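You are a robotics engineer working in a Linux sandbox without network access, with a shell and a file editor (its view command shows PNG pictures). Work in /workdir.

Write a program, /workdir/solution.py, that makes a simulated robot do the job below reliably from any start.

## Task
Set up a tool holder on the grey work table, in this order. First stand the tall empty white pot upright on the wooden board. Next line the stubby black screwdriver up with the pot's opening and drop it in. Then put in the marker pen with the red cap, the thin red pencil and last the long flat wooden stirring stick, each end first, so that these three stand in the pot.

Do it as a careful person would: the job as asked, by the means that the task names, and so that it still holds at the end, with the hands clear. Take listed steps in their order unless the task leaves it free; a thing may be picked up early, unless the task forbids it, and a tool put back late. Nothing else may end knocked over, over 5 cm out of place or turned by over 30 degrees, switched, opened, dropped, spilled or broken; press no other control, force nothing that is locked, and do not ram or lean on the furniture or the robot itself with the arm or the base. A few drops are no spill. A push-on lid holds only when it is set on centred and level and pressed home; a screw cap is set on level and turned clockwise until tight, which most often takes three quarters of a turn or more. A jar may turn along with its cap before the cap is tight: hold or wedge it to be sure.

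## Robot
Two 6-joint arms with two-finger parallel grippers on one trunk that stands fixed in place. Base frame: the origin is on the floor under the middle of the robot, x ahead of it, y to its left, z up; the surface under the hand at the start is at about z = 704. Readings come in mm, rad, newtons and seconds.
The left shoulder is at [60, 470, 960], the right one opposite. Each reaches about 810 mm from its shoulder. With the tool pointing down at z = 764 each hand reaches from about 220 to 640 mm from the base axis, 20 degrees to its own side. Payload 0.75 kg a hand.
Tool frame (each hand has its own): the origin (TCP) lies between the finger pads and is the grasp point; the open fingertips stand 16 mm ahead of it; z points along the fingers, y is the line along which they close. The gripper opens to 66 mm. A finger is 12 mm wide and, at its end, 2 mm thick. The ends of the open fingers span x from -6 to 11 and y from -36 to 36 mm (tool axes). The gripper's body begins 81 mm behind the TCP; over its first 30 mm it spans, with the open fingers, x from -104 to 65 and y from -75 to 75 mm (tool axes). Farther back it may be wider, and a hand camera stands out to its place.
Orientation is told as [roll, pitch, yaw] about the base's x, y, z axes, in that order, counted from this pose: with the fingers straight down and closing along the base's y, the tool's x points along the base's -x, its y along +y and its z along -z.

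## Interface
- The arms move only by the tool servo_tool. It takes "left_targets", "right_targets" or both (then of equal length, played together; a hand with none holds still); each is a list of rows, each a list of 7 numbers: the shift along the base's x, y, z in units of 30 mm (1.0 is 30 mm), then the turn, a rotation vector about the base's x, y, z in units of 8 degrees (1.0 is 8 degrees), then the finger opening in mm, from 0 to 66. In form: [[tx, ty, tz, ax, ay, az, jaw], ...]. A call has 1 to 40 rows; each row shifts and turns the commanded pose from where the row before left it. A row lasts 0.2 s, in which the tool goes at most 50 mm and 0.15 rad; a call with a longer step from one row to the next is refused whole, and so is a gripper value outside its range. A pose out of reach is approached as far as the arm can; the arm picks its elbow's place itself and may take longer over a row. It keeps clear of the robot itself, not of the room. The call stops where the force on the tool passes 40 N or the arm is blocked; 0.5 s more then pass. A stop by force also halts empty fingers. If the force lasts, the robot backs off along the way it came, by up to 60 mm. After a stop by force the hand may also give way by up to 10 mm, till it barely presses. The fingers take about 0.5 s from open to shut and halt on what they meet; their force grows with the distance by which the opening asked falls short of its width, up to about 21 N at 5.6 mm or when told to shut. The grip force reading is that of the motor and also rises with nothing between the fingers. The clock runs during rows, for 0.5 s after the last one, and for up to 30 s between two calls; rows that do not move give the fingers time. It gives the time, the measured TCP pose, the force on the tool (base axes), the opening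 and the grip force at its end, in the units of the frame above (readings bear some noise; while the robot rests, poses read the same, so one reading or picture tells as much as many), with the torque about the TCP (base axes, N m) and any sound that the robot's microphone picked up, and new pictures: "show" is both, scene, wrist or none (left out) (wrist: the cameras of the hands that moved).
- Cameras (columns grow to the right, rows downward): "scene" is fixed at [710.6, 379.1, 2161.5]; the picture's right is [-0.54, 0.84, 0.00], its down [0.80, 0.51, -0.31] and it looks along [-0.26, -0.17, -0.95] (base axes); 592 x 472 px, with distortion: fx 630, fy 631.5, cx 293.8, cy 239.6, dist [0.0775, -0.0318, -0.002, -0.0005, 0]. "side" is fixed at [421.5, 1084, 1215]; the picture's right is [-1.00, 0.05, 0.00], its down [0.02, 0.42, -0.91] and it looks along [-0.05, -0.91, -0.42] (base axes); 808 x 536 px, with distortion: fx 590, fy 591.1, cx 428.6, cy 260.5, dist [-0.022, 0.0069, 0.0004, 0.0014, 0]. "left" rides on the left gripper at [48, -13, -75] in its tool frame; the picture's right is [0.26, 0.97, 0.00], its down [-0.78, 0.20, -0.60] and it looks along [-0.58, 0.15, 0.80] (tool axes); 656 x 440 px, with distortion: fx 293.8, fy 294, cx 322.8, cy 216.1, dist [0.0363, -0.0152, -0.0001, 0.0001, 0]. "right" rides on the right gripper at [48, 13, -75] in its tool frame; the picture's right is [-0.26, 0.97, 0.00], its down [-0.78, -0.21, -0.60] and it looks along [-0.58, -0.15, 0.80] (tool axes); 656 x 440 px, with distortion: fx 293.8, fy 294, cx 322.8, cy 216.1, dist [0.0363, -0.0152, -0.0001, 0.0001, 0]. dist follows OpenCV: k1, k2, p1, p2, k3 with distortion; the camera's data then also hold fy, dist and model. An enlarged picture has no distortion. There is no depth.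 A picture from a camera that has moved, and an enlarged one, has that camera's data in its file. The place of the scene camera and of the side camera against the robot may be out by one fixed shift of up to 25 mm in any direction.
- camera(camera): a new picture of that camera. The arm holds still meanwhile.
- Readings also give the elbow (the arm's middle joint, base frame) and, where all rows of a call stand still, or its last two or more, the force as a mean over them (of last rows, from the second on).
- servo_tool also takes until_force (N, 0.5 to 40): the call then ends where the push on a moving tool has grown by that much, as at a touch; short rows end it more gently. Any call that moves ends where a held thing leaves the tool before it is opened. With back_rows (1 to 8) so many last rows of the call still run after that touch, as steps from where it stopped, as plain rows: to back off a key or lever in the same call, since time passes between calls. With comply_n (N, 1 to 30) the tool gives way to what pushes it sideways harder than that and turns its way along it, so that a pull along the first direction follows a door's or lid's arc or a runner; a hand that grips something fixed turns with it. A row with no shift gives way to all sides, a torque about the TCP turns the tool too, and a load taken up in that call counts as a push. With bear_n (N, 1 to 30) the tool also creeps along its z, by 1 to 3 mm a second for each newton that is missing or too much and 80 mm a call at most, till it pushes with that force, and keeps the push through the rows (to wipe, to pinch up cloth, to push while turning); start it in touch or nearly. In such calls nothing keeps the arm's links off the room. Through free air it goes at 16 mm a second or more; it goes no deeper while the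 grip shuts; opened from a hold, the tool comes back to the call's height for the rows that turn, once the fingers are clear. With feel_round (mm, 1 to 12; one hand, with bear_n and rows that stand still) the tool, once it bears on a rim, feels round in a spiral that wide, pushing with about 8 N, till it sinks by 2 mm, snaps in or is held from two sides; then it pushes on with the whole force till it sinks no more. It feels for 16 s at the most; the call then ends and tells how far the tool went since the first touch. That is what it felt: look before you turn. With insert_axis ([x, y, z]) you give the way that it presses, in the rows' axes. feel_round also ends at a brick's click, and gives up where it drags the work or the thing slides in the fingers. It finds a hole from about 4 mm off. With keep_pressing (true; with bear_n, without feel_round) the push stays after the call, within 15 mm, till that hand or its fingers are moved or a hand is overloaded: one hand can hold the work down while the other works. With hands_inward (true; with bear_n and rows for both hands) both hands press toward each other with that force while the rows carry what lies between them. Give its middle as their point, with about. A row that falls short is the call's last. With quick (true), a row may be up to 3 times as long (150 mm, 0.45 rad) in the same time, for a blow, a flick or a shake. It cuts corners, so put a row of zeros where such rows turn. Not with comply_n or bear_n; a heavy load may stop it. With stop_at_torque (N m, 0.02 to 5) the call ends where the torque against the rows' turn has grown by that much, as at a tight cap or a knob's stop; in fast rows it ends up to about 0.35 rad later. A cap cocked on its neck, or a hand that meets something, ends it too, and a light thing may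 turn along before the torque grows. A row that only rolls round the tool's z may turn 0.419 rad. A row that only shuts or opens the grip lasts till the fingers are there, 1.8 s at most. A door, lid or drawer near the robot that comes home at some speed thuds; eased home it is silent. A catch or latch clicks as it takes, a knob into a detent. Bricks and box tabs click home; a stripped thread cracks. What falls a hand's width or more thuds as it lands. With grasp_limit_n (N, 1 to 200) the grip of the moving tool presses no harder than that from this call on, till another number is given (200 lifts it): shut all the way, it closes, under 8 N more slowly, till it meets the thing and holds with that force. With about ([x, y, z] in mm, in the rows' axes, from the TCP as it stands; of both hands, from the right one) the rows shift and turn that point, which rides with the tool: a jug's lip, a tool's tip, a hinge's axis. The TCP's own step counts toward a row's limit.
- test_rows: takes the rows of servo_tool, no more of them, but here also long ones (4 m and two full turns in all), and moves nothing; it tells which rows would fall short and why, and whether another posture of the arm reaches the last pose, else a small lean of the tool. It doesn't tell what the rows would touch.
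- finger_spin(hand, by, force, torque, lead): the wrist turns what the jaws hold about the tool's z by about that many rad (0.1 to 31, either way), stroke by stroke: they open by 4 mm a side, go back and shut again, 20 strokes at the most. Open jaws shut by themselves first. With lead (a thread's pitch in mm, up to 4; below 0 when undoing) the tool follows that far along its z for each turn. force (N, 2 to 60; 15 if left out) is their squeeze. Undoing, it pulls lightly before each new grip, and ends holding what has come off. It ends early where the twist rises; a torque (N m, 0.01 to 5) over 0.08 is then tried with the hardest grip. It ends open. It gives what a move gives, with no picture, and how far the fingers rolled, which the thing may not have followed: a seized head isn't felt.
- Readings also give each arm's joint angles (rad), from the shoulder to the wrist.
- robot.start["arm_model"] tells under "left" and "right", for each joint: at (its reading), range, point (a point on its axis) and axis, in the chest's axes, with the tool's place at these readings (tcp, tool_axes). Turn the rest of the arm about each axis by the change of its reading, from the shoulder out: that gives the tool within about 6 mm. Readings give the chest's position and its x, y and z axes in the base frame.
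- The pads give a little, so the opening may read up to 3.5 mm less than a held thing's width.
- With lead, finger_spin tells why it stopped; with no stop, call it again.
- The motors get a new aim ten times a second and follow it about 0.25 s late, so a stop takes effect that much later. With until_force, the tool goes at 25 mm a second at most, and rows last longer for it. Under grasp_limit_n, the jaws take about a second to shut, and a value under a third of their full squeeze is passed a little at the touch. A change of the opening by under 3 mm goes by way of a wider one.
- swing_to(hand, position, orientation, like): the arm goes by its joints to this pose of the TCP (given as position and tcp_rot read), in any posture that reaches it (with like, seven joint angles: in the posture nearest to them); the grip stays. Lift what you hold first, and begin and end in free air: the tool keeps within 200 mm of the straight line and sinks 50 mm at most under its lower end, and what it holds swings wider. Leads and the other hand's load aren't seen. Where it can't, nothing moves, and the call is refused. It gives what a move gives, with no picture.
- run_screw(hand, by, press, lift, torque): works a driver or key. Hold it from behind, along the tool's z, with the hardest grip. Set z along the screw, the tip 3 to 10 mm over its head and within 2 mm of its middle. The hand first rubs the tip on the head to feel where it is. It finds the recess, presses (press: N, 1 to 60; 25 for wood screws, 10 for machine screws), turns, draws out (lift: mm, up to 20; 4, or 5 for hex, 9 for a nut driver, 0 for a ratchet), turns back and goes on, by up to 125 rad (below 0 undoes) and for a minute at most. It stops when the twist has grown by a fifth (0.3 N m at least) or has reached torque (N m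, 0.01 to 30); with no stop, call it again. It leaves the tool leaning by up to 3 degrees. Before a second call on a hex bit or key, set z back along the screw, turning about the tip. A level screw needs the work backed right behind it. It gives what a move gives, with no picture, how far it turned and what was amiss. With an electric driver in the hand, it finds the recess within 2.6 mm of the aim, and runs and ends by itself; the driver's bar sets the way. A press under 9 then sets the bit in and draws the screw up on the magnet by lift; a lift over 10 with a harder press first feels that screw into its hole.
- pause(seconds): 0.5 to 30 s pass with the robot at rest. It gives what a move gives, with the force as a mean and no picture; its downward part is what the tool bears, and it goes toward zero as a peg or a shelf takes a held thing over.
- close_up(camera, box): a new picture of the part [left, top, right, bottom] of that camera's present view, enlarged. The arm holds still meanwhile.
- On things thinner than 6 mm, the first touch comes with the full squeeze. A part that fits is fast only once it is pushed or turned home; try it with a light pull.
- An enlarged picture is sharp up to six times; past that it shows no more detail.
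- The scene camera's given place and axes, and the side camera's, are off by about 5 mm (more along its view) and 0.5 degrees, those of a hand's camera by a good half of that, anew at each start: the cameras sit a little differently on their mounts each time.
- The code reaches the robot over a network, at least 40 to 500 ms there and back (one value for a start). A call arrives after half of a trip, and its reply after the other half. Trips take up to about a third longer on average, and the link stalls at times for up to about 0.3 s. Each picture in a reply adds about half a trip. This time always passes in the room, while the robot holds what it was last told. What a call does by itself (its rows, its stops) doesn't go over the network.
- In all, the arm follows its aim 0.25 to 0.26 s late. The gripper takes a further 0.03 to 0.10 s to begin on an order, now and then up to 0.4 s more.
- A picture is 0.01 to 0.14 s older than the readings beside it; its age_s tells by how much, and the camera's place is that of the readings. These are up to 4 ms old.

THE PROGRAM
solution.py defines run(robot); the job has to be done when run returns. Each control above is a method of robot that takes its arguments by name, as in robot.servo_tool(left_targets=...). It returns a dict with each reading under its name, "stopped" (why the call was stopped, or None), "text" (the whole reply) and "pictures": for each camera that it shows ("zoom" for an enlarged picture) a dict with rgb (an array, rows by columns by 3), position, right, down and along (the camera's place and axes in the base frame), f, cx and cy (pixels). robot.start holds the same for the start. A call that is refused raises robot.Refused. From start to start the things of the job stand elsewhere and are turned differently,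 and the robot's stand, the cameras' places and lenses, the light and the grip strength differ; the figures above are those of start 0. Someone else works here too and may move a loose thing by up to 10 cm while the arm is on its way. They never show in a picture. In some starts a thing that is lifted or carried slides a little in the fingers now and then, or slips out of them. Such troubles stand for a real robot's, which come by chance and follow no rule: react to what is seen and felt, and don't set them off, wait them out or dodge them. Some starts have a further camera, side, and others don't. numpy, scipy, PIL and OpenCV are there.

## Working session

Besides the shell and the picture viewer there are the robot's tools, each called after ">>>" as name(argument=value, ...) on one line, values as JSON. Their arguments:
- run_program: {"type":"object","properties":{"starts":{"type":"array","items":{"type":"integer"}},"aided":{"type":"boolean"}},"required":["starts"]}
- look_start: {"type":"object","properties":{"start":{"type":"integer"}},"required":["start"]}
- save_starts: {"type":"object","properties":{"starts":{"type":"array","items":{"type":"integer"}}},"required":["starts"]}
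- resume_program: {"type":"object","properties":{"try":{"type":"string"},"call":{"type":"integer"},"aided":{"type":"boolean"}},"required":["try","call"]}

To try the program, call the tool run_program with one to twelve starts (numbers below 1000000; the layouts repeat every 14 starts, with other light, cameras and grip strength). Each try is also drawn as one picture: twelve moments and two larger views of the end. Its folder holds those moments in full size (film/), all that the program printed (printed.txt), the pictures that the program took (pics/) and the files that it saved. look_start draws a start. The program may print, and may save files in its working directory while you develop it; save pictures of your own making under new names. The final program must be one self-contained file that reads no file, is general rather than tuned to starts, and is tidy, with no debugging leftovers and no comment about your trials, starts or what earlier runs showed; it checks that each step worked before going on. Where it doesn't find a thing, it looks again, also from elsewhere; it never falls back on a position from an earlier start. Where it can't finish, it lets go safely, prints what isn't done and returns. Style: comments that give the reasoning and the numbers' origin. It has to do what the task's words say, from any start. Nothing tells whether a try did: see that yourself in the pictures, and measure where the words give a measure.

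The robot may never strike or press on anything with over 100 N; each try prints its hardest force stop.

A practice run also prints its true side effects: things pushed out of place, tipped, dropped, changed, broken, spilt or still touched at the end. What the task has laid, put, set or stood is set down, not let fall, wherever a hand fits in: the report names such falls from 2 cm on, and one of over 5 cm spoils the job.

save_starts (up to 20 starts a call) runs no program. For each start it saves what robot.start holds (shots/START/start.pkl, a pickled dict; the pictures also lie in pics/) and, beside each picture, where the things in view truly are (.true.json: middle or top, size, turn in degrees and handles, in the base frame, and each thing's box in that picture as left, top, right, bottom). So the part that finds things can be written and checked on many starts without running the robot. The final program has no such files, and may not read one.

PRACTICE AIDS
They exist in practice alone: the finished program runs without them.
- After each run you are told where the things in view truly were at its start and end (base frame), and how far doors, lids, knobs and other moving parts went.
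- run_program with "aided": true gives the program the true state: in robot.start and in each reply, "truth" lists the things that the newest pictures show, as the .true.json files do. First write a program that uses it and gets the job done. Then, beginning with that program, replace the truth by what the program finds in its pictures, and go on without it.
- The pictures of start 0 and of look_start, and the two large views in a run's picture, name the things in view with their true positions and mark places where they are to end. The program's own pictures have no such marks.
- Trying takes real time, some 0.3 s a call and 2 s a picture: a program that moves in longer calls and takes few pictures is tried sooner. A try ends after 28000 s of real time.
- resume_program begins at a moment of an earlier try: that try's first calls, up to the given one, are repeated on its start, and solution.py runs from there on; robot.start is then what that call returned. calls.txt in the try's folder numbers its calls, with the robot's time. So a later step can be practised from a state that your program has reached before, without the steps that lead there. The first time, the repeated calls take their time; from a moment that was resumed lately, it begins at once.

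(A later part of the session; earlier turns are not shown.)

```bash
cd /workdir; cat src/1_base.py src/2_arm.py
```

```text
"""Set up a tool holder: pot on the board, then screwdriver, marker, pencil and stick into it.

Both arms first calibrate their joints and cameras on the board. Every step then runs as
survey, plan, look closely, act, check, and is repeated from the survey if a check fails.

A long thing is pinched near one end with the fingers slanted towards the other end, so that
the fingers still point downward when it hangs upright. Its foot can then be set on the pot's
floor and its top leant on the wall before it is let go.

Units are mm and rad. Poses are 4x4 matrices in the base frame; most functions take stacks.
"""
from copy import copy
from dataclasses import dataclass
from functools import partial
from itertools import product

import cv2
import numpy as np
from scipy.ndimage import map_coordinates
from scipy.optimize import least_squares
from scipy.spatial.transform import Rotation

DEG = np.pi / 180
UP = np.array([0.0, 0.0, 1.0])

# The table's height is the task's; the other sizes were measured in enlarged pictures.
TABLE = 704.0
BOARD = np.array([220.0, 180.0, 12.0])
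POT_HEIGHT, POT_FLOOR = 130.0, 4.0
POT_RIM_RADIUS, POT_FLOOR_RADIUS, POT_WALL = 66.7, 52.5, 2.5    # radii to the wall's middle
PLATFORM_FRONT, PLATFORM_TOP = 175.0, 833.0                     # the plate the arms stand on
WORK_AREA = np.array([[210.0, -760.0], [760.0, 760.0]])         # from that plate to full reach
MAP_CELL = 5.0


class Setback(Exception):
    """A step did not go as planned; it is tried again from a fresh survey."""


# ---------------------------------------------------------------------------------- geometry

def unit(v):
    return v / np.maximum(np.linalg.norm(v, axis=-1, keepdims=True), 1e-9)


def turn(rotvec):
    rotvec = np.asarray(rotvec, float)
    return Rotation.from_rotvec(rotvec.reshape(-1, 3)).as_matrix().reshape(rotvec.shape + (3,))


def about_y(angle):
    return turn(np.multiply.outer(angle, [0.0, 1.0, 0.0]))


def about_z(angle):
    return turn(np.multiply.outer(angle, UP))


def heading(azimuth, tilt=np.pi / 2):
    """Unit vector at this azimuth, tilted from straight up (level by default)."""
    parts = np.sin(tilt) * np.cos(azimuth), np.sin(tilt) * np.sin(azimuth), np.cos(tilt)
    return np.stack(np.broadcast_arrays(*parts), -1)


def pose(rotation=np.eye(3), position=np.zeros(3)):
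    out = np.zeros(np.broadcast_shapes(rotation.shape[:-2], np.shape(position)[:-1]) + (4, 4))
    out[..., :3, :3], out[..., :3, 3], out[..., 3, 3] = rotation, position, 1.0
    return out


def shifted(poses, shift):
    return pose(position=shift) @ poses


def transform(poses, points):
    return points @ np.swapaxes(poses[..., :3, :3], -1, -2) + poses[..., None, :3, 3]


def rotvec_between(first, second):
    change = second[..., :3, :3] @ np.swapaxes(first[..., :3, :3], -1, -2)
    return Rotation.from_matrix(change).as_rotvec()


def grid(*values):
    """All combinations of the values, one per row."""
    return np.stack(np.meshgrid(*values, indexing="ij"), -1).reshape(-1, len(values)).astype(float)


def circle(count):
    return np.arange(count) * 2 * np.pi / count


def ramp(value, low, high):
    return np.clip((value - low) / (high - low), 0.0, 1.0)


def shortfall(value, wanted):
    return np.maximum(wanted - value, 0.0)


def tightness(gap, least, ample):
    """Cost of a gap: 0 if it is ample, 1 at the least that will do, inf below that."""
    return np.where(gap >= least, ramp(gap, ample, least) ** 2, np.inf)


def within(centre, radius):
    return lambda points: np.linalg.norm(points[..., :2] - centre[:2], axis=-1) < radius


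def outline(half_length, half_width, count):
    """Points round a rectangle, `count` to a side."""
    t = np.linspace(-1, 1, count)
    return np.vstack([grid(t, [-1, 1]), grid([-1, 1], t)]) * [half_length, half_width]


# ------------------------------------------------------------------------------------ things

@dataclass(eq=False)
class Shape:
    """How a thing looks and how it is handled. Its own x axis runs along its length."""
    name: str
    length: float
    width: float
    height: float
    key: tuple              # (colour, x): a spot that has this colour, to start a search from
    marks: list             # (colour, weight, points x y): present if weight > 0, else absent
    profile: tuple = ()     # (from x, to x, radius): the round sections that stand in for it
    grip: float = 0.0       # how far behind its middle the fingertips go
    grip_height: float = 0.0    # and how far above the table they stay
    slants: tuple = ()      # fingers' angles from the vertical in degrees, the best first

    def spheres(self, spacing=6.0):
        """Centres (own frame) and radii of spheres that cover the thing."""
        rows = [(x, 0, 0, r) for a, b, r in self.profile
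                for x in np.linspace(a, b, int((b - a) / spacing) + 2)]
        return np.array(rows)[:, :3], np.array(rows)[:, 3]


BOARD_SHAPE = Shape(
    "board", *BOARD, key=("wood", 0),
    marks=[("wood", 1.0, np.vstack([outline(103, 83, 8), outline(50, 40, 2)])),
           ("wood", -1.0, outline(118, 98, 8))])

# Handle from x = -47 to 6, bright shaft to 32, black tip to 47. Held where the handle is fattest.
SCREWDRIVER = Shape(
    "screwdriver", 95, 36, 33, key=("dark", -22),
    marks=[("dark", 0.85, np.vstack([grid(np.linspace(-40, -18, 4), [-13, 0, 13]),
                                     grid([-44, -9, 2], [-8, 0, 8])])),
           ("dark", 0.15, grid([36, 40, 44], [0])),
           ("dark", -0.9, np.vstack([grid([-42, -30, -18], [-23, 23]), grid([-53], [-10, 0, 10]),
                                     grid([-4], [-19, 19]), grid([12, 26, 40], [-9, 9])]))],
    profile=((-32, -24, 17), (-18, -6, 14), (6, 44, 3)), grip=22, grip_height=5,
    slants=(35, 25, 44, 14, 0))

# Red plug up to x = -60, white barrel to 18, then the red cap. It is hardly longer than the pot
# is deep, so it needs the grip nearest to its end and the most slant.
MARKER = Shape(
    "marker", 135, 20, 18, key=("red", 44),
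    marks=[("red", 0.65, grid(np.linspace(23, 65, 7), [-6, 0, 6])),
           ("red", 0.35, grid([-65.5, -62.5], [-5, 0, 5])),
           ("red", -0.6, grid(np.linspace(-56, 15, 8), [-6, 6])),
           ("red", -0.6, np.vstack([grid([-64, 25, 44, 63], [-14, 14]),
                                    grid([-72, 72], [-5, 0, 5])]))],
    profile=((-59, 59, 9),), grip=51, slants=(38, 31, 45, 24, 16))

# Eraser up to x = -77, bright ferrule to -64, red barrel to 71, then the wooden point.
PENCIL = Shape(
    "pencil", 172, 8, 8, key=("red", 3),
    marks=[("red", 0.9, grid(np.linspace(-61, 68, 16), [-2.2, 2.2])),
           ("red", 0.1, grid([-85, -82, -79], [0])),
           ("red", -0.3, grid([-91, -73, -70, -67, 74, 78, 84, 90], [0])),
           ("red", -1.0, grid(np.linspace(-61, 68, 10), [-9, 9]))],
    profile=((-82, 82, 4),), grip=54, slants=(30, 22, 38, 45, 13, 4))

# Held well in from its end: that keeps its weight's lever short and the hand above the pencil.
STICK = Shape(
    "stick", 240, 22, 8, key=("pale", 0),
    marks=[("pale", 0.8, grid(np.linspace(-105, 105, 12), [-6, 0, 6])),
           ("pale", 0.2, grid([-117, -113, 113, 117], [-6, 0, 6])),
           ("pale", -1.0, grid(np.linspace(-110, 110, 10), [-16, 16])),
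           ("pale", -0.3, grid([-128, -124, 124, 128], [-6, 0, 6]))],
    profile=((-112, 112, 9),), grip=65, slants=(22, 30, 13, 38, 4))

TOOLS = (SCREWDRIVER, MARKER, PENCIL, STICK)        # in the order that the task gives


def along(middle, direction):
    """Pose of a long thing: x along it, y level."""
    side = unit(np.cross(UP, direction) + [0, 1e-6, 0])
    return pose(np.stack([direction, side, np.cross(direction, side)], -1), middle)


def inside_board(board, points):
    """How far within the board's edge the points lie, seen from above."""
    local = (points[..., :2] - board[:2, 3]) @ board[:2, :2]
    return np.min(BOARD[:2] / 2 - np.abs(local), axis=-1)


def support_height(board, points):
    if board is None:
        return np.full(points.shape[:-1], TABLE)
    return TABLE + BOARD[2] * (inside_board(board, points) > 0)


def wall_radius(height):
    """Radius of the pot's wall at this height over its foot."""
    return np.interp(height, [POT_FLOOR, POT_HEIGHT], [POT_FLOOR_RADIUS, POT_RIM_RADIUS])


def lean_angle(shape, foot, azimuth):
    """Tilt at which a thing with its foot there (from the pot's axis) meets the wall or rim."""
    radius = shape.height / 2 if shape is not SCREWDRIVER else shape.width / 2
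    low, high = np.zeros(len(foot)), np.full(len(foot), 75 * DEG)
    for _ in range(10):
        tilt = (low + high) / 2
        reach = np.minimum(shape.length - radius / 2, (POT_HEIGHT - POT_FLOOR) / np.cos(tilt))
        top = reach[:, None] * heading(azimuth, tilt)
        room = wall_radius(POT_FLOOR + top[:, 2]) - POT_WALL / 2 - radius
        touches = np.linalg.norm(foot + top[:, :2], axis=1) > room
        low, high = np.where(touches, low, tilt), np.where(touches, tilt, high)
    return low


def standing(shape, pot, foot, azimuth, tilt, end):
    """Pose of a thing that stands on its +x (end = 1) or -x (end = -1) end in the pot."""
    axis = heading(azimuth, tilt)
    lift = POT_FLOOR + np.sin(tilt) * (shape.height / 2 if shape is not SCREWDRIVER else 2.0)
    return along(pot + np.c_[foot, lift] + axis * shape.length / 2, -end * axis)


# -------------------------------------------------------------------------------------- arms

FINGERTIP = np.array([-6.0, 0.0, 16.0])     # the corner that is lowest when the fingers slant
OPEN = 66.0


def block(near, far):
    """Corners of a block between two rectangles, each given as (z, x from, x to, y from, y to)."""
    return np.array([[x, y, z] for z, x0, x1, y0, y1 in (near, far)
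                     for x in (x0, x1) for y in (y0, y1)], float)


def surface_points(corners, spacing):
    """Points on the faces of a block, about `spacing` apart."""
    corners = corners.reshape(2, 2, 2, 3)
    counts = [int(np.linalg.norm(np.diff(corners, axis=k), axis=-1).max() / spacing) + 2
              for k in range(3)]
    t = grid(*[np.linspace(0, 1, n) for n in counts])
    t = t[((t == 0) | (t == 1)).any(axis=1)]
    w = np.stack([1 - t, t], -1)
    return np.einsum("ni,nj,nk,ijkd->nd", w[:, 0], w[:, 1], w[:, 2], corners)


def finger_blocks(jaw):
    """The wedge-shaped fingers in the tool frame, as enlarged side pictures show them."""
    blocks = []
    for side in (-1, 1):
        stations = [(z, -half, half, side * (jaw / 2), side * (jaw / 2 + thick))
                    for z, half, thick in ((16, 6, 2), (-18, 19, 19), (-52, 31, 25), (-81, 22, 25))]
        blocks += [block(a, b) for a, b in zip(stations, stations[1:])]
    return blocks


class Arm:
    """Kinematics and motion of one arm. Joint vectors hold true angles: reading plus offset."""

    def __init__(self, robot, side):
        self.robot, self.side, self.reading, self.jaw = robot, side, robot.start, OPEN
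        model = robot.start["arm_model"][side]
        joints = np.array(model["point"]) + robot.start["chest position"]
        self.shoulder, upper, fore = joints[1], joints[3] - joints[1], joints[5] - joints[3]
        hand = np.subtract(model["tcp"], model["point"][5])
        self.lengths = np.linalg.norm([upper, fore, hand], axis=1)
        self.sign = model["axis"][0][2]             # the roll joints of the two arms are mirrored
        outward = np.cross(model["axis"][1], UP)
        self.crank = np.arctan2(upper @ outward, upper[2]) - model["at"][1]

        # The margin covers the offsets and the sag. With a nearly straight elbow (third joint)
        # the arm cannot follow tool rows and its force reading runs wild.
        self.limits = np.delete(model["range"], 2, axis=0) + [0.15, -0.15]
        self.limits[2, 0] = 0.68

        self.offsets, self.camera_error = np.zeros(6), np.eye(4)
        read_tool = self.tool_pose(self.joints)
        self.camera_mount = np.linalg.inv(read_tool) @ camera_pose(robot.start["pictures"][side])
        y = self.camera_mount[1, 3]
        self.body = [block((-81, -33, 33, -75, 75), (-111, -33, 33, -75, 75)),      # finger rail
                     block((-89, -90, -60, -24, 24), (-140, -104, -30, -24, 24)),   # bracket
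                     block((-67, 46, 58, y - 10, y + 10), (-92, 33, 74, y - 10, y + 10)),  # camera
                     block((-111, -32, 32, -32, 32), (-225, -40, 40, -40, 40))]     # wrist

    @property
    def joints(self):
        return np.delete(self.reading[self.side + "_joint angles"], 2) + self.offsets

    @property
    def tool(self):
        return self.tool_pose(self.joints)

    @property
    def opening(self):
        return self.reading[self.side + "_gripper_width"]

    @property
    def holding(self):
        return self.jaw == 0 and self.opening > 1.0

    def skeleton(self, q):
        """Elbow, wrist and tool pose."""
        plane = about_z(self.sign * q[..., 0])
        elbow = self.shoulder + self.lengths[0] * (plane @ about_y(q[..., 1] + self.crank))[..., 2]
        fore = plane @ about_y(q[..., 1] + q[..., 2])
        wrist = elbow + self.lengths[1] * fore[..., 2]
        axes = (fore @ about_z(self.sign * q[..., 3]) @ about_y(q[..., 4])
                @ about_z(self.sign * q[..., 5]))
        return elbow, wrist, pose(axes, wrist + self.lengths[2] * axes[..., 2])

    def tool_pose(self, q):
        return self.skeleton(q)[2]

    def solve(self, tool, like=None):
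        """Joints for a tool pose, elbow up; a pose too far off comes out with a straight elbow.

        The wrist has two ways to any pose. The one with the forearm rolled least is taken, or
        the one that a straight move from the pose `like` would end in.
        """
        upper, fore, hand = self.lengths
        w = tool[..., :3, 3] - hand * tool[..., :3, 2] - self.shoulder
        span = np.clip(np.linalg.norm(w, axis=-1), 50, upper + fore - 0.1)
        azimuth = np.arctan2(w[..., 1], w[..., 0])
        lift = (np.arctan2(np.hypot(w[..., 0], w[..., 1]), w[..., 2])
                - np.arccos((upper**2 + span**2 - fore**2) / (2 * upper * span)))
        bend = np.arccos((span**2 - upper**2 - fore**2) / (2 * upper * fore))
        m = np.swapaxes(about_z(azimuth) @ about_y(lift + bend), -1, -2) @ tool[..., :3, :3]
        roll = 0.0 if like is None else self.sign * self.solve(like)[..., 3]
        way = np.where(m[..., 0, 2] * np.cos(roll) + m[..., 1, 2] * np.sin(roll) < 0, -1, 1)
        return np.stack([self.sign * azimuth, lift - self.crank, bend + self.crank,
                         self.sign * np.arctan2(way * m[..., 1, 2], way * m[..., 0, 2]),
                         way * np.arccos(np.clip(m[..., 2, 2], -1, 1)),
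                         self.sign * np.arctan2(way * m[..., 2, 1], -way * m[..., 2, 0])], -1)

    def strain(self, tools):
        """Cost of passing through these poses (first axis): 0 if easy, inf if out of reach.

        Near a straight wrist its two rolls swing widely for small moves, so that costs too.
        """
        q = self.solve(tools, tools[0])
        margin = np.minimum(q - self.limits[:, 0], self.limits[:, 1] - q).min(axis=(0, -1))
        straight = ramp(np.abs(q[..., 4]).min(axis=0), 0.3, 0.0)
        smooth = np.ptp(q, axis=0).max(axis=-1) < 1.5
        return np.where(smooth, tightness(margin, 0, 0.2) + 2 * straight**2, np.inf)

    def hand_points(self, jaw, spacing):
        return np.vstack([surface_points(b, spacing) for b in finger_blocks(jaw) + self.body[:3]]
                         + [surface_points(self.body[3], 2 * spacing)])

    def solids(self):
        """Convex parts of the whole arm as it stands, to blank it out in pictures."""
        elbow, wrist, tool = self.skeleton(self.joints)
        cube = 50 * grid([-1, 1], [-1, 1], [-1, 1])
        return ([transform(tool, b) for b in finger_blocks(self.opening) + self.body]
                + [np.vstack([a + cube, elbow + cube]) for a in (self.shoulder, wrist)])

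    def fingers(self):
        """The parts that show in the hand's own camera: the front two thirds of each finger."""
        return [transform(self.tool, b) for b in finger_blocks(self.opening) if b[:, 2].min() > -60]

    def true_camera(self, read_camera, read_joints):
        correction = (self.tool_pose(read_joints + self.offsets)
                      @ np.linalg.inv(self.tool_pose(read_joints)))
        return correction @ read_camera @ self.camera_error

    def swing(self, goal):
        """Go straight through joint space, in legs so short that the robot needs no detour."""
        change = np.abs(goal - self.joints)
        count = int(max(change[:3].max() / 0.5, change[3:5].max(), change[5] / 1.6)) + 1
        for q in np.linspace(self.joints, goal, count + 1)[1:] - self.offsets:
            tool = self.tool_pose(q)
            angles = Rotation.from_matrix(tool[:3, :3] @ about_y(np.pi)).as_euler("xyz")
            self.reading = self.robot.swing_to(hand=self.side, position=tool[:3, 3].tolist(),
                                               orientation=angles.tolist(),
                                               like=np.insert(q, 2, 0.0).tolist())
            if self.reading["stopped"]:
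                raise Setback(self.reading["stopped"])

    def line(self, goal, step=12.0, **options):
        """Move straight to a pose, `step` mm a row; returns why it stopped early, or None.

        Only the difference from the measured pose is sent. Whatever lead the command has over
        the soft joints is thus kept, and need not be known.
        """
        shift, spin = goal[:3, 3] - self.tool[:3, 3], rotvec_between(self.tool, goal)
        count = min(int(max(np.linalg.norm(shift), 300 * np.linalg.norm(spin)) / step) + 1, 40)
        row = np.r_[shift / 30 / count, spin / (8 * DEG) / count, self.jaw].tolist()
        self.reading = self.robot.servo_tool(**{self.side + "_targets": [row] * count}, **options)
        return self.reading["stopped"]

    def settle(self, goal, tolerance=2.5, step=12.0):
        """Move straight to a pose, then make up for what joint friction has held back."""
        for _ in range(3):
            stopped = self.line(goal, step)
            if stopped:
                raise Setback(stopped)
            miss = np.linalg.norm(goal[:3, 3] - self.tool[:3, 3])
            if max(miss, 120 * np.linalg.norm(rotvec_between(self.tool, goal))) < tolerance:
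                break

    def lower(self, goal, beyond=0.0):
        """Sink slowly to a pose; returns how far above it the tool has come to rest.

        The joints give about 1 mm per newton, so aiming a few mm `beyond` a surface touches it
        lightly. The force stop only guards against worse. Friction alone swings the reading by
        8 N and can trip it, so a stop is believed only the second time.
        """
        for _ in range(2):
            stopped = self.line(shifted(goal, -beyond * UP), step=4.0, until_force=12)
            if not stopped or self.tool[2, 3] < goal[2, 3] + 2:
                break
        return self.tool[2, 3] - goal[2, 3]

    def set_jaw(self, jaw, rows=1):
        """Open or shut at rest, gradually if over several rows."""
        widths = np.r_[np.linspace(min(self.opening, OPEN), jaw, rows + 1)[1:], jaw].clip(0, OPEN)
        self.jaw = jaw
        self.reading = self.robot.servo_tool(
            **{self.side + "_targets": [[0.0] * 6 + [float(w)] for w in widths]})
```

```bash
cd /workdir; cat src/4_plan.py
```

```text
# ---------------------------------------------------------------------------------- planning

CARRY_HEIGHT = 55.0         # of the pot's foot: clears anything that lies on the table
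PINCH_DEPTH = 28.0          # of the fingertips below the rim
HOVER = 48.0                # of the fingertips for the last look, well over the joints' sag
JAW_PLAY = 13.0             # beside a thing as the fingers come down over it
RELEASE_PLAY = 6.0          # beside a thing as they let it go within the pot
BACK_OFF = 35.0             # takes the fingertips past the thing that they have let go
SIGHT = unit(np.array([-0.4, 0.0, 1.0]))        # a sight line that passes clear of the fingers


def slanted(azimuth, slant):
    """Tool axes with the fingers slanted from straight down towards the camera's side."""
    return about_z(azimuth + np.pi) @ about_y(np.pi + slant)


def backed_off(tools):
    return tools @ pose(position=-BACK_OFF * UP)


def cheapest(costs, count):
    order = np.argsort(costs)[:count]
    return order[np.isfinite(costs[order])]


class Room:
    """Where everything was last seen, and the space that this leaves."""

    def __init__(self, arms):
        self.shoulders = [arm.shoulder for arm in arms]
        self.board = None           # pose of its middle
        self.pot = None             # middle of its foot
        self.things = {}            # shape: pose of its middle
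        self.top = self.clutter = np.zeros((1, 1))      # maps of the work area, from map_table

    def map_table(self, view):
        """Note where the table top is, and where it shows something that is no part of the job."""
        bare, seen = view.plan_view(view.colours["table"], TABLE, WORK_AREA, MAP_CELL)
        bare = cv2.morphologyEx((bare > 0.5).astype(np.uint8), cv2.MORPH_OPEN, np.ones((5, 5)))
        self.top = cv2.fillConvexPoly(np.zeros_like(bare), cv2.convexHull(cv2.findNonZero(bare)), 1)
        cells = grid(*map(np.arange, bare.shape), [0]) * MAP_CELL + [*WORK_AREA[0], TABLE]
        # In a slanting view the pot and its shadow cover the table far beyond its foot.
        known = ((self.from_things(cells) < 30) | (inside_board(self.board, cells) > -30)
                 | within(self.pot, 160)(cells)).reshape(bare.shape)
        odd = ((self.top > bare) & (seen > 0) & ~known).astype(np.float32)
        self.clutter = cv2.morphologyEx(odd, cv2.MORPH_OPEN, np.ones((4, 4)))

    @staticmethod
    def look_up(chart, points):
        cells = np.moveaxis((points[..., :2] - WORK_AREA[0]) / MAP_CELL, -1, 0)
        return map_coordinates(chart, cells, order=0)

    def on_open_table(self, points):
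        return (self.look_up(self.top, points) > 0) & ~within(self.pot, POT_RIM_RADIUS)(points)

    def from_things(self, points, without=None):
        gaps = np.full(points.shape[:-1], 1e3)
        for shape, place in self.things.items():
            if shape is not without:
                offset = points - place[:3, 3]
                x = offset @ place[:3, 0]
                square = np.abs(np.einsum("...i,...i", offset, offset) - x**2)
                for start, end, radius in shape.profile:
                    gaps = np.minimum(gaps, np.sqrt(square + (x - x.clip(start, end))**2) - radius)
        return gaps

    def from_pot(self, points):
        if self.pot is None:
            return np.full(points.shape[:-1], 1e3)
        x, y, z = np.moveaxis(points - self.pot, -1, 0)
        return np.hypot(np.hypot(x, y) - wall_radius(z), shortfall(POT_HEIGHT, z)) - POT_WALL / 2

    def from_robot(self, points):
        x, y, z = np.moveaxis(points, -1, 0)
        plate = np.hypot(shortfall(PLATFORM_FRONT, x), shortfall(PLATFORM_TOP, z))
        return np.minimum.reduce([plate] + [np.hypot(x - s[0], y - s[1]) - 100
                                            for s in self.shoulders])

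    def clearance(self, points, without=None):
        """Least distance of each set of points from all but the table and the board."""
        return np.minimum.reduce([self.from_things(points, without), self.from_pot(points),
                                  self.from_robot(points)]).min(axis=-1)

    def headroom(self, points):
        """Height over whatever lies flat, with unknown things taken as 120 mm tall."""
        unknown = TABLE + 120 * self.look_up(self.clutter, points)
        return points[..., 2] - np.maximum(support_height(self.board, points), unknown)

    def crowding(self, points):
        """Cost of reaching in among unknown things; never infinite, as they may be mere stains."""
        return shortfall(self.headroom(points), -3).mean(axis=-1)

    def in_pot(self, shape):
        return (shape in self.things and
                np.linalg.norm(self.things[shape][:2, 3] - self.pot[:2]) < POT_RIM_RADIUS)

    def move_pot(self, pot):
        """Note a new place of the pot; what is in it goes along."""
        for shape in [s for s in self.things if self.pot is not None and self.in_pot(s)]:
            self.things[shape] = shifted(self.things[shape], pot - self.pot)
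        self.pot = pot


def plan_route(arm, room, goal, load):
    """Joint waypoints to a goal: the direct way if clear, else with the arm raised at its ends.

    The margin of 40 mm covers the 22 mm that the soft joints sag and the corners that the lagging
    arm cuts. Next to an end that is tighter than that, the gap only has to grow.
    """
    points = np.vstack([arm.hand_points(arm.jaw, 25), load])
    rise, routes = np.array([0.0, -1.0, 0, 0, 0, 0]), []
    for first, last in sorted(product((0, 0.1, 0.2, 0.35, 0.55), repeat=2), key=sum):
        corners = np.array([arm.joints, arm.joints + first * rise, goal + last * rise, goal])
        path = np.vstack([np.linspace(a, b, count) for a, b, count
                          in zip(corners, corners[1:], (10, 50, 10))])
        swept = transform(arm.tool_pose(path), points)
        gaps = np.minimum(room.clearance(swept), room.headroom(swept).min(axis=1))
        way = np.linalg.norm(np.diff(swept, axis=0), axis=-1).mean(axis=1)
        way = np.r_[0, np.cumsum(way)]
        wanted = np.minimum(gaps[0] + 0.3 * way, gaps[-1] + 0.3 * (way[-1] - way)).clip(max=44) - 4
        routes.append(((gaps - wanted).min(), corners[1:]))
        if routes[-1][0] >= 0:
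            break
    spare, waypoints = max(routes, key=lambda route: route[0])
    if spare < -15:
        raise Setback("no clear way for the arm")
    return waypoints


def viewpoints(arm, room, target, distance, gap):
    """Tool poses from which the hand's camera sees the target, with their costs."""
    axes = slanted(*grid(circle(24), np.arange(-28, 53, 10) * DEG).T)
    tools = pose(axes, target - axes @ (distance * SIGHT + arm.camera_mount[:3, 3]))
    points = transform(tools, arm.hand_points(OPEN, 25))
    free = np.minimum(room.clearance(points), room.headroom(points).min(axis=1))
    return tools, arm.strain(tools[None]) + tightness(free, gap, gap + 20)


def plan_look(arms, room, target, distance):
    """Arm and tool pose for a look at the target from above."""
    options = []
    for arm, farther in product(arms, (0, 50, 100)):
        tools, costs = viewpoints(arm, room, target, distance + farther, 30)
        oblique = np.arccos(np.clip(-tools[:, 2, :3] @ SIGHT, -1, 1))
        detour = np.abs(arm.solve(tools) - arm.joints)
        costs = costs + (oblique / 0.35) ** 2 + 0.3 * detour.max(axis=1) + farther / 100
        options.append((costs.min(), arm, tools[costs.argmin()]))
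    cost, arm, tool = min(options, key=lambda option: option[0])
    if np.isinf(cost):
        raise Setback("no viewpoint within reach")
    return arm, tool


def plan_calibration(arm, room, count=6):
    """Views of the board whose postures differ most, since that tells the joints' errors apart."""
    tools, costs = viewpoints(arm, room, room.board[:3, 3], 320, 45)
    lowest = transform(tools, arm.hand_points(OPEN, 25))[..., 2].min(axis=1)
    postures = arm.solve(tools[(costs < 0.8) & (lowest > TABLE + POT_HEIGHT + 50)])
    if len(postures) < count:
        raise Setback("the board is out of reach")
    weights = np.array([3, 3, 2, 2, 2, 1])      # evens out the joints' ranges over these views
    chosen = [postures[np.abs(postures[:, 3:] - arm.joints[3:]).max(axis=1).argmin()]]
    while len(chosen) < count:
        apart = np.linalg.norm((postures[:, None] - chosen) * weights, axis=-1).min(axis=1)
        chosen.append(postures[apart.argmax()])
    return sorted(chosen, key=lambda q: q[5])


def plan_pot(arms, room):
    """Arm and tool poses (from the pot's foot) at both ends of the move, and where it ends.

    The pot is too wide for the jaws, so they pinch its wall. Leaning the fingers within the
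    wall's plane, or stopping short of the board's middle, adds reach where that is needed.
    """
    taper = np.arctan2(POT_RIM_RADIUS - POT_FLOOR_RADIUS, POT_HEIGHT - POT_FLOOR)
    where, flip, lean, spin, short = grid(circle(24), [-1, 1], np.arange(-30, 31, 15) * DEG,
                                          np.arange(-90, 91, 30) * DEG, [0, 12, 24]).T
    axes = about_y(np.pi + taper) @ about_z(flip * np.pi / 2) @ about_y(lean)
    height = POT_HEIGHT - PINCH_DEPTH
    grips = pose(axes, [wall_radius(height), 0, height] - FINGERTIP[2] * axes[..., 2])
    first, last = pose(about_z(where)) @ grips, pose(about_z(where + spin)) @ grips
    options = []
    for arm in arms:
        middle = room.board[:3, 3] + BOARD[2] / 2 * UP
        targets = middle + short[:, None] * unit((arm.shoulder - middle) * [1, 1, 0])
        path = np.array([shifted(tools, place + rise * UP) for rise in (0, CARRY_HEIGHT + 25)
                         for tools, place in ((first, room.pot), (last, targets))])
        costs = arm.strain(path) + 2 * lean**2 + 0.1 * spin**2 + short / 30
        for i in cheapest(costs, 150):
            points = transform(path[:2, i], arm.hand_points(OPEN, 25))
            options.append((costs[i] + room.crowding(points).sum()
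                            + tightness(room.from_robot(points).min(), 15, 50)
                            + tightness(room.from_things(points).min(), 0, 20),
                            arm, first[i], last[i], targets[i]))
    if not options or np.isinf(min(option[0] for option in options)):
        raise Setback("no arm reaches both the pot and the board")
    return min(options, key=lambda option: option[0])[1:]


def stances(shape):
    """Poses in which a thing may be let go, +x end first, in a pot at the origin; with costs."""
    if shape is SCREWDRIVER:
        # In the opening, with its handle over the middle and as low as the hand allows. Tilted
        # by 20 degrees it lands with its tip near the wall and has room to lie down.
        heights, axis = np.arange(100, 171, 10), heading(0.0, 20 * DEG)
        middles = heights[:, None] * UP - shape.grip * axis
        return along(middles, np.tile(-axis, (len(heights), 1))), (heights - 100) / 40
    # With its foot on the floor and its top a little short of the wall. Leaning by about
    # 17 degrees and squarely to the wall, it neither topples back nor slides off.
    x, y, gap = grid(np.arange(-16, 33, 8), [-12, 0, 12], [5, 11, 17]).T
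    foot, azimuth = np.c_[x, y], np.zeros(len(x))
    lean = lean_angle(shape, foot, azimuth)
    tilt = lean - gap / POT_HEIGHT
    costs = ((lean - 17 * DEG) / (14 * DEG)) ** 2 + ramp(tilt, 8 * DEG, 0) + gap / 40 + np.abs(y) / 60
    return standing(shape, np.zeros(3), foot, azimuth, tilt, 1), costs


def places_in_pot(shape, room):
    """The stances, the turns round the pot's axis, and the cost of each pair of these."""
    poses, costs = stances(shape)
    turns = pose(about_z(circle(24)), room.pot)
    centres, radii = shape.spheres()
    points = transform(turns @ poses[:, None], centres)
    way_down = [room.from_things(points + rise * UP, shape) - radii for rise in range(0, 150, 10)]
    return poses, turns, costs[:, None] + 3 * tightness(np.min(way_down, axis=(0, -1)), -6, 16)


@dataclass
class Grip:
    """A way to hold a long thing."""
    arm: Arm
    shape: Shape
    end: int                # +1 or -1: the end that goes in first
    tool: np.ndarray        # the tool's pose in the thing's frame
    fall: float             # how far above the pot's floor it has to be let go

    @property
    def load(self):
        """Points along the held thing, in the tool frame."""
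        return transform(np.linalg.inv(self.tool), self.shape.spheres()[0])


def hover_over(room, grip, release):
    """The pose straight above the release pose at which the thing's foot is clear of the rim."""
    foot = transform(release @ np.linalg.inv(grip.tool),
                     np.array([[grip.end * grip.shape.length / 2, 0, 0]]))[..., 0, 2]
    return shifted(release, np.multiply.outer(room.pot[2] + POT_HEIGHT + 35 - foot, UP))


def plan_release(room, grip, poses, turns, costs):
    """Cheapest tool pose that puts the held thing in one of the places, and its cost."""
    hand = grip.arm.hand_points(grip.shape.width + 2 * RELEASE_PLAY, 11)
    rolls = turn(np.multiply.outer(circle(24), [1.0, 0, 0])) @ about_z(np.pi * (grip.end < 0))
    tools = shifted(poses[:, None] @ pose(rolls) @ grip.tool, grip.fall * UP)
    # The pot is round, so the hand's gap to it is the same for all turns.
    gaps = room.from_pot(transform(tools, hand) + room.pot).min(axis=-1)
    stance, roll = np.nonzero(gaps >= 4)
    if not len(stance):
        return np.inf, None
    tools = (turns @ tools[stance, roll, None]).reshape(-1, 4, 4)
    costs = (costs[stance] + 3 * tightness(gaps[stance, roll, None], 4, 15)).ravel()
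    path = np.array([tools, backed_off(tools), hover_over(room, grip, tools)])
    # Of equal poses, the one with the forearm rolled least needs the shortest swing.
    costs = costs + grip.arm.strain(path) + 0.1 * grip.arm.solve(tools)[:, 3] ** 2
    best = np.inf, None
    for i in cheapest(costs, 400):
        if costs[i] < best[0]:
            points = transform(np.array([*path[:2, i], shifted(tools[i], 25 * UP)]), hand)
            gap = min(room.from_things(points, grip.shape).min(), room.from_robot(points).min(),
                      room.from_pot(points).min() + 11)
            best = min(best, (costs[i] + 3 * tightness(gap, 4, 15), tools[i]), key=lambda b: b[0])
    return best


def hovering(shape, tools):
    return shifted(tools, (HOVER + shape.height / 2) * UP)


def plan_grip(arms, room, shape):
    """The grip that is best for picking a thing up and for letting it go, and that last pose."""
    place, options = room.things[shape], []
    ends = (1,) if shape is SCREWDRIVER else (1, -1)
    for arm, end, (rank, slant), flipped in product(arms, ends, enumerate(shape.slants), (0, 1)):
        axes = slanted(np.pi * (end < 0), slant * DEG)
        tip = np.array([-end * shape.grip, 0, shape.grip_height - shape.height / 2])
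        # Flipped, the camera looks along the table rather than down on it: second best.
        tool = pose(axes, tip - axes @ FINGERTIP) @ pose(about_z(np.pi * flipped))
        path = np.array([place @ tool, shifted(place @ tool, 25 * UP), hovering(shape, place @ tool)])
        points = transform(path, arm.hand_points(shape.width + 2 * JAW_PLAY, 11))
        cost = (arm.strain(path) + 3 * tightness(room.clearance(points, shape).min(), -1, 16)
                + room.crowding(points[0]) + 0.2 * rank + 0.5 * flipped)
        # Only where the hand does not fit in is a thing let go above the floor.
        options += [(cost + (fall / 10) ** 1.5, Grip(arm, shape, end, tool, fall))
                    for fall in (0, 10, 30)]
    places = places_in_pot(shape, room)
    best = np.inf, None, None
    for cost, grip in sorted(options, key=lambda option: option[0]):
        if cost + places[2].min() + 0.3 < best[0]:
            more, release = plan_release(room, grip, *places)
            if cost + more < best[0]:
                best = cost + more, grip, release
    if best[1] is None:
        raise Setback(f"no grip on the {shape.name} is within reach")
    return best
```

```bash
cd /workdir; cat src/5_job.py
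```

```text
# --------------------------------------------------------------------------------------- job

PARKED = np.array([-0.3, -0.5, 1.9, 0.0, 1.6, 0.0])     # folded up, out of the scene camera's way
SECTIONS = [np.array([450.0, y, TABLE]) for y in (-150, 150, -450, 450)]    # cover the work area
NOTHING = np.zeros((0, 3))
ATTEMPTS = 6
SCENE_ERROR = 12.0      # a smaller shift in the scene camera's view does not mean that a thing moved
SLACK = 15.0            # of an upward command, this much only takes up the joints' friction

# Expected sizes of the errors to be calibrated. The task gives 2 to 6 degrees at the hand in all
# and some 3 mm and 0.3 degrees for its camera; the wrist's joints take the largest share.
JOINT_SPREAD = np.array([1.2, 1.0, 1.2, 2.5, 2.0, 1.0]) * DEG
MOUNT_SPREAD = np.array([3.0, 3.0, 3.0, 0.4 * DEG, 0.4 * DEG, 0.4 * DEG])


def same_way(place, earlier):
    """The pose turned end for end if need be, so that it points the way the earlier one did."""
    return place @ pose(about_z(np.pi * (place[:3, 0] @ earlier[:3, 0] < 0)))


def fit_arms(sightings, board):
    """Set the arms' errors so that all sightings agree on one board; returns it and the misfit."""
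    arms = list(dict.fromkeys(arm for arm, *_ in sightings))

    def apply(x):
        for arm, errors in zip(arms, x[3:].reshape(-1, 12)):
            arm.offsets = errors[:6] * JOINT_SPREAD
            arm.camera_error = nudge(errors[6:] * MOUNT_SPREAD)
        return board @ pose(about_z(0.1 * x[2]), [50 * x[0], 50 * x[1], 0])

    def misses(x):
        fitted, pixels = apply(x), []
        for arm, joints, camera, view, edges in sightings:
            view.camera = arm.true_camera(camera, joints)
            pixels.append(edge_misses(view, fitted, edges))
        return pixels

    # The edge points of one picture share its error, so each counts as 4 pixels uncertain.
    x = least_squares(lambda x: np.r_[np.concatenate(misses(x)) / 4, x],
                      np.zeros(3 + 12 * len(arms)), loss="soft_l1").x
    misfit = max(np.median(np.abs(pixels)) for pixels in misses(x))
    note('calib',np.array([np.median(np.abs(pixels)) for pixels in misses(x)]))
    return apply(x), misfit


class Job:
    def __init__(self, robot):
        self.robot = robot
        self.arms = [Arm(robot, side) for side in ("left", "right")]
        self.room = Room(self.arms)
        self.scene_fix = np.eye(4)      # from the scene camera's given pose to its true one
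        self.overview = None
        self.lifted = set()
        self.troubles = Setback, robot.Refused

    # Moving about and looking.

    def travel(self, arm, goal, load=NOTHING):
        """Take one arm to a posture; the other is parked first, so they cannot meet."""
        for other in self.arms:
            if other is not arm and goal is not PARKED:
                self.travel(other, PARKED)
        if np.abs(goal - arm.joints).max() > (0.15 if goal is PARKED else 0.02):
            last = arm.joints
            for waypoint in plan_route(arm, self.room, goal, load):
                if np.abs(waypoint - last).max() > 0.01:
                    arm.swing(waypoint)
                last = waypoint

    def scene_view(self, around=None, reach=230):
        """The scene camera's whole picture, or a close-up that reaches so far round a point."""
        if around is None:
            picture = self.robot.camera(camera="scene")["pictures"]["scene"]
        else:
            whole = self.overview
            half = reach * whole.focal[0] / np.linalg.norm(around - whole.camera[:3, 3])
            middle = np.clip(whole.project(around), half, whole.size - half)
            box = np.r_[middle - half, middle + half].astype(int).tolist()
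            picture = self.robot.close_up(camera="scene", box=box)["pictures"]["zoom"]
        solids = [solid for arm in self.arms for solid in arm.solids()]
        return View(picture, self.scene_fix @ camera_pose(picture), solids, self.room.board)

    def hand_view(self, arm):
        picture = self.robot.camera(camera=arm.side)["pictures"][arm.side]
        camera = arm.true_camera(camera_pose(picture), arm.joints - arm.offsets)
        return View(picture, camera, arm.fingers(), self.room.board)

    def look_at(self, target, distance):
        arm, tool = plan_look(self.arms, self.room, target, distance)
        self.travel(arm, arm.solve(tool))
        return self.hand_view(arm)

    def table_views(self):
        """Ever closer views of the whole work area, for as long as the caller looks on."""
        yield self.overview
        for section in SECTIONS:
            yield self.scene_view(section)
        for section in SECTIONS:
            yield self.look_at(section, 420)

    def take_overview(self):
        for arm in self.arms:
            self.travel(arm, PARKED)
        self.overview = self.scene_view()

    def survey(self):
        """Note where the board, the pot, the loose things and any clutter are now."""
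        room = self.room
        self.take_overview()
        for view in self.table_views():
            strength, pot = find_pot(view, room.board, WORK_AREA)
            note('survey pot',strength,pot)
            if strength > 0.6:
                break
        else:
            raise Setback("the pot is not to be seen upright")
        if room.pot is None or np.linalg.norm(pot - room.pot) > SCENE_ERROR:
            room.move_pot(pot)
        self.recheck_board(self.overview, room.pot)
        room.map_table(self.overview)
        for shape in TOOLS:
            if not room.in_pot(shape):
                score, place = find_lying(shape, [self.overview], room.board, room.on_open_table)
                note('survey',shape.name,score,None if place is None else place[:3,3])
                room.things.pop(shape, None)
                if score > 0.45:
                    room.things[shape] = place
        room.map_table(self.overview)

    def recheck_board(self, view, pot):
        """Note the board's new place if a scene view shows it moved; returns its shift."""
        room, view = self.room, copy(view)
        view.seen = view.seen.copy()
        view.hide([pot + np.vstack([wall_radius(z) * heading(circle(16)) + z * UP
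                                    for z in (0, POT_HEIGHT)])])
        score, board = find_lying(BOARD_SHAPE, [view], None, within(room.board[:3, 3], 200))
        note('board check',score,agreement(BOARD_SHAPE, [view], room.board[None]),None if board is None else board[:3,3])
        if score < max(0.4, agreement(BOARD_SHAPE, [view], room.board[None])[0] + 0.2):
            return np.zeros(3)
        shift, room.board = board[:3, 3] - room.board[:3, 3], board
        return shift

    def refind_pot(self, view, reach):
        """Update the pot's place from a close view of it."""
        room = self.room
        strength, pot = find_pot(view, room.board, room.pot[:2] + [[-reach], [reach]])
        note('refind pot',strength,pot)
        if strength < 0.4:
            raise Setback("the pot is not where it was")
        room.move_pot(pot)

    # The steps.

    def calibrate(self):
        """Learn the errors of both arms and of the scene camera from views of the board."""
        room = self.room
        self.take_overview()
        for view in self.table_views():
            score, rough = find_lying(BOARD_SHAPE, [view], None, in_work_area)
            if score > 0.5:
                break
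        else:
            raise Setback("the board is not to be seen")
        room.board = rough
        room.board, misfit = fit_arms(sum(map(self.sight_board, self.arms), []), rough)
        note('board',room.board[:3,3],np.degrees(np.arctan2(room.board[1,0],room.board[0,0])))
        if misfit > 3:
            raise Setback("the views of the board disagree")
        self.take_overview()
        view = self.scene_view(room.board[:3, 3])
        score, seen = find_lying(BOARD_SHAPE, [view], None, within(room.board[:3, 3], 120))
        if score < 0.5 or np.linalg.norm(seen[:3, 3] - rough[:3, 3]) > SCENE_ERROR:
            raise Setback("the board is not where it was")
        # So small a board tells nothing of the camera's tilt, which is left as given.
        traced, _ = trace_board(view, same_way(seen, room.board), [15, 15, 15, 0, 0, 0.01])
        self.scene_fix = room.board @ np.linalg.inv(traced) @ self.scene_fix

    def sight_board(self, arm):
        """The board's edges as one arm sees them from several postures, with its plain readings."""
        rough, sightings = self.room.board, []
        arm.offsets, arm.camera_error = np.zeros(6), np.eye(4)
        for posture in plan_calibration(arm, self.room):
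            self.travel(arm, posture)
            view = self.hand_view(arm)
            score, seen = find_lying(BOARD_SHAPE, [view], None, within(rough[:3, 3], 120))
            if score > 0.3:
                _, edges = trace_board(view, same_way(seen, rough), [10, 10, 10, 0.05, 0.05, 0.05])
                if len(edges) > 45:
                    sightings.append((arm, arm.joints, view.camera, view, edges))
        if len(sightings) < 4:
            raise Setback("too few views of the board")
        return sightings

    def pot_is_on_board(self):
        return inside_board(self.room.board, self.room.pot) > POT_FLOOR_RADIUS + 3

    def stand_pot(self):
        room = self.room
        self.survey()
        self.refind_pot(self.look_at(room.pot + POT_HEIGHT * UP, 230), 120)
        if self.pot_is_on_board():
            return
        arm, first, last, target = plan_pot(self.arms, room)
        above = (PINCH_DEPTH + HOVER) * UP
        pinch = shifted(first, room.pot)
        self.travel(arm, arm.solve(shifted(pinch, above), pinch))
        arm.settle(shifted(pinch, above), 5)
        self.refind_pot(self.hand_view(arm), 15)
        pinch = shifted(first, room.pot)
        arm.jaw = 44.0
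        arm.settle(shifted(pinch, (PINCH_DEPTH + 10) * UP))
        if arm.lower(pinch) > 12:
            raise Setback("the fingers met the pot's rim")
        arm.set_jaw(0.0)
        if not arm.holding:
            raise Setback("the fingers missed the pot")
        last = last @ np.linalg.inv(pinch) @ arm.tool       # the grip as it has turned out
        pinch = arm.tool
        try:
            target = self.carry_pot(arm, last, target)
        except self.troubles:
            if arm.holding:
                arm.settle(shifted(pinch, CARRY_HEIGHT * UP), 4, 20)
                arm.settle(shifted(pinch, 15 * UP))
                arm.lower(pinch, 4)
            raise
        arm.set_jaw(44.0, 4)
        room.move_pot(target)
        arm.settle(shifted(arm.tool, above), 20)
        arm.set_jaw(OPEN)
        self.refind_pot(self.look_at(room.pot + POT_HEIGHT * UP, 230), 120)
        if not self.pot_is_on_board():
            raise Setback("the pot does not stand on the board")

    def carry_pot(self, arm, grip, target):
        """Lift the pinched pot over to the board and set it down; returns where."""
        arm.settle(shifted(arm.tool, CARRY_HEIGHT * UP), 6, 8)
        over = (CARRY_HEIGHT - BOARD[2]) * UP
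        arm.settle(shifted(grip, target + over), 6, 20)
        if self.recheck_board(self.scene_view(target), target + over).any():
            raise Setback("the board is not where it was")
        arm.settle(shifted(grip, target + 22 * UP))
        note('set down',arm.lower(shifted(grip, target), 4))
        return target

    def locate(self, shape):
        """Find a thing on the table and make sure of it from close by."""
        room = self.room
        for view in self.table_views():
            score, place = find_lying(shape, [view], room.board, room.on_open_table)
            if score > 0.4:
                near = within(place[:3, 3], 110 + shape.length / 2)
                close = self.look_at(place[:3, 3], 230)
                score, place = find_lying(shape, [close], room.board,
                                          lambda points: near(points) & room.on_open_table(points))
                note('close look',shape.name,score,None if place is None else (place[:3,3],place[:3,0]))
                if score > 0.55:
                    room.things[shape] = place
                    return
        raise Setback(f"the {shape.name} is not to be seen")

    def pick_up(self, grip):
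        """Take a last look, pinch the thing and lift it; returns the tool's pose at the pinch."""
        room, arm, shape = self.room, grip.arm, grip.shape
        place = room.things[shape]
        tool = place @ grip.tool
        self.travel(arm, arm.solve(hovering(shape, tool), tool))
        arm.settle(hovering(shape, tool), 5)
        start = [*place[:2, 3], np.arctan2(place[1, 0], place[0, 0])]
        score, seen = best_fit(shape, [self.hand_view(arm)], np.array([start]),
                               lying(shape, lambda p: support_height(room.board, p)))
        note('low look',score,(np.linalg.inv(place)@seen)[:3,3],(np.linalg.inv(place)@seen)[1,0])
        if score < 0.3:
            raise Setback(f"the {shape.name} is not where it was")
        # From here one end is out of sight, so the place along its length is kept as it was.
        place = shifted(seen, seen[:3, 0] * (seen[:3, 0] @ (place[:3, 3] - seen[:3, 3])))
        tool = place @ grip.tool
        arm.jaw = shape.width + 2 * JAW_PLAY
        arm.settle(shifted(tool, (shape.height / 2 + 12) * UP))
        left = arm.lower(tool, 0 if shape.grip_height else 6)
        note('touch',left,(np.linalg.inv(tool)@arm.tool)[:3,3])
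        if left > 8:
            raise Setback(f"the fingers did not get down beside the {shape.name}")
        arm.set_jaw(0.0)
        note('width',arm.opening)
        if abs(arm.opening + 2 - shape.width) > 0.2 * shape.width + 2:      # the pads give 2 mm
            raise Setback(f"the fingers missed the {shape.name}")
        del room.things[shape]
        self.hand_view(arm)  # DEV
        arm.settle(hovering(shape, tool), 12, 8)
        self.hand_view(arm)  # DEV
        return tool

    def put_in(self, shape):
        room = self.room
        self.survey()
        if not self.pot_is_on_board():
            self.stand_pot()
        if shape in self.lifted and self.inspect(shape):    # it may have slipped into the pot
            return
        self.locate(shape)
        cost, grip, release = plan_grip(self.arms, room, shape)
        arm = grip.arm
        P=release@np.linalg.inv(grip.tool)  # DEV
        note('PLAN',shape.name,arm.side,'cost %.2f'%cost,'end',grip.end,'fall',grip.fall,'slant %.0f'%np.degrees(np.arcsin((room.things[shape]@grip.tool)[2,0])),'goal',P[:3,3],P[:3,0])
        self.grip = grip  # DEV
        pinch = self.pick_up(grip)
        self.lifted.add(shape)
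        try:
            self.lower_into_pot(grip, release)
        except self.troubles:
            if arm.holding:
                self.lay_back(grip, pinch)
            raise
        arm.set_jaw(shape.width + 2 * RELEASE_PLAY, 3)
        room.things[shape] = arm.tool @ np.linalg.inv(grip.tool)
        arm.line(shifted(backed_off(arm.tool), SLACK * UP), 6)
        arm.line(shifted(arm.tool, 45 * UP))
        arm.set_jaw(OPEN)
        if not self.inspect(shape):
            raise Setback(f"the {shape.name} is not to be seen in the pot")

    def lower_into_pot(self, grip, release):
        room, arm = self.room, grip.arm
        hover = hover_over(room, grip, release)
        self.travel(arm, arm.solve(hover, release), grip.load)
        arm.settle(hover, 5)
        view = self.scene_view(room.pot + POT_HEIGHT * UP)
        strength, pot = find_pot(view, room.board, room.pot[:2] + [[-120], [120]])
        note('hover pot',strength,pot,room.pot)
        if strength > 0.55 and np.linalg.norm(pot - room.pot) > SCENE_ERROR:
            room.move_pot(pot)
            raise Setback("the pot is not where it was")
        self.hand_view(arm)  # DEV
        arm.settle(shifted(hover, -20 * UP), 3)
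        arm.lower(shifted(release, 30 * UP))
        left = arm.lower(release)
        note('insert',left,arm.tool[:3,3]-release[:3,3])
        if not arm.holding:
            raise Setback(f"the {grip.shape.name} has slipped out")
        if left > 18:
            arm.settle(hover, 10)
            raise Setback(f"the {grip.shape.name} met something on its way down")

    def lay_back(self, grip, pinch):
        arm = grip.arm
        self.travel(arm, arm.solve(hovering(grip.shape, pinch), pinch), grip.load)
        arm.settle(shifted(pinch, 25 * UP), 4)
        arm.lower(pinch)

    def inspect(self, newest):
        """Look into the pot and note how its contents stand; tells if the newest is among them."""
        room = self.room
        view = self.look_at(room.pot + POT_HEIGHT * UP, 230)
        self.refind_pot(view, 120)
        for shape in TOOLS[:TOOLS.index(newest) + 1]:
            score, place = find_in_pot(shape, [view], room.pot)
            note('in pot',shape.name,score,place[:3,3],place[:3,0])
            if score > 0.35:
                room.things[shape] = place
            elif shape is newest:
                room.things.pop(shape, None)
        return room.in_pot(newest)

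    def let_go(self):
        """Open the fingers gently and take the hand up out of the way."""
        for arm in self.arms:
            if arm.jaw < OPEN:
                arm.set_jaw(max(arm.jaw, min(arm.opening + 2 * RELEASE_PLAY, OPEN)), 3)
                arm.line(shifted(arm.tool, 90 * UP))
                arm.set_jaw(OPEN)


def run(robot):
    job = Job(robot)
    steps = [("calibrating", job.calibrate), ("standing the pot on the board", job.stand_pot)]
    steps += [(f"putting in the {shape.name}", partial(job.put_in, shape)) for shape in TOOLS]
    for index, (name, step) in enumerate(steps):
        for _ in range(3):
            try:
                note('=====',name)
                step()
                break
            except job.troubles as trouble:
                print(f"{name}: {trouble}")
                note(f"!!!!! {name}: {trouble}")
                job.let_go()
        else:
            print("Not done:", "; ".join(name for name, _ in steps[index:]))
            break
    job.take_overview()
```

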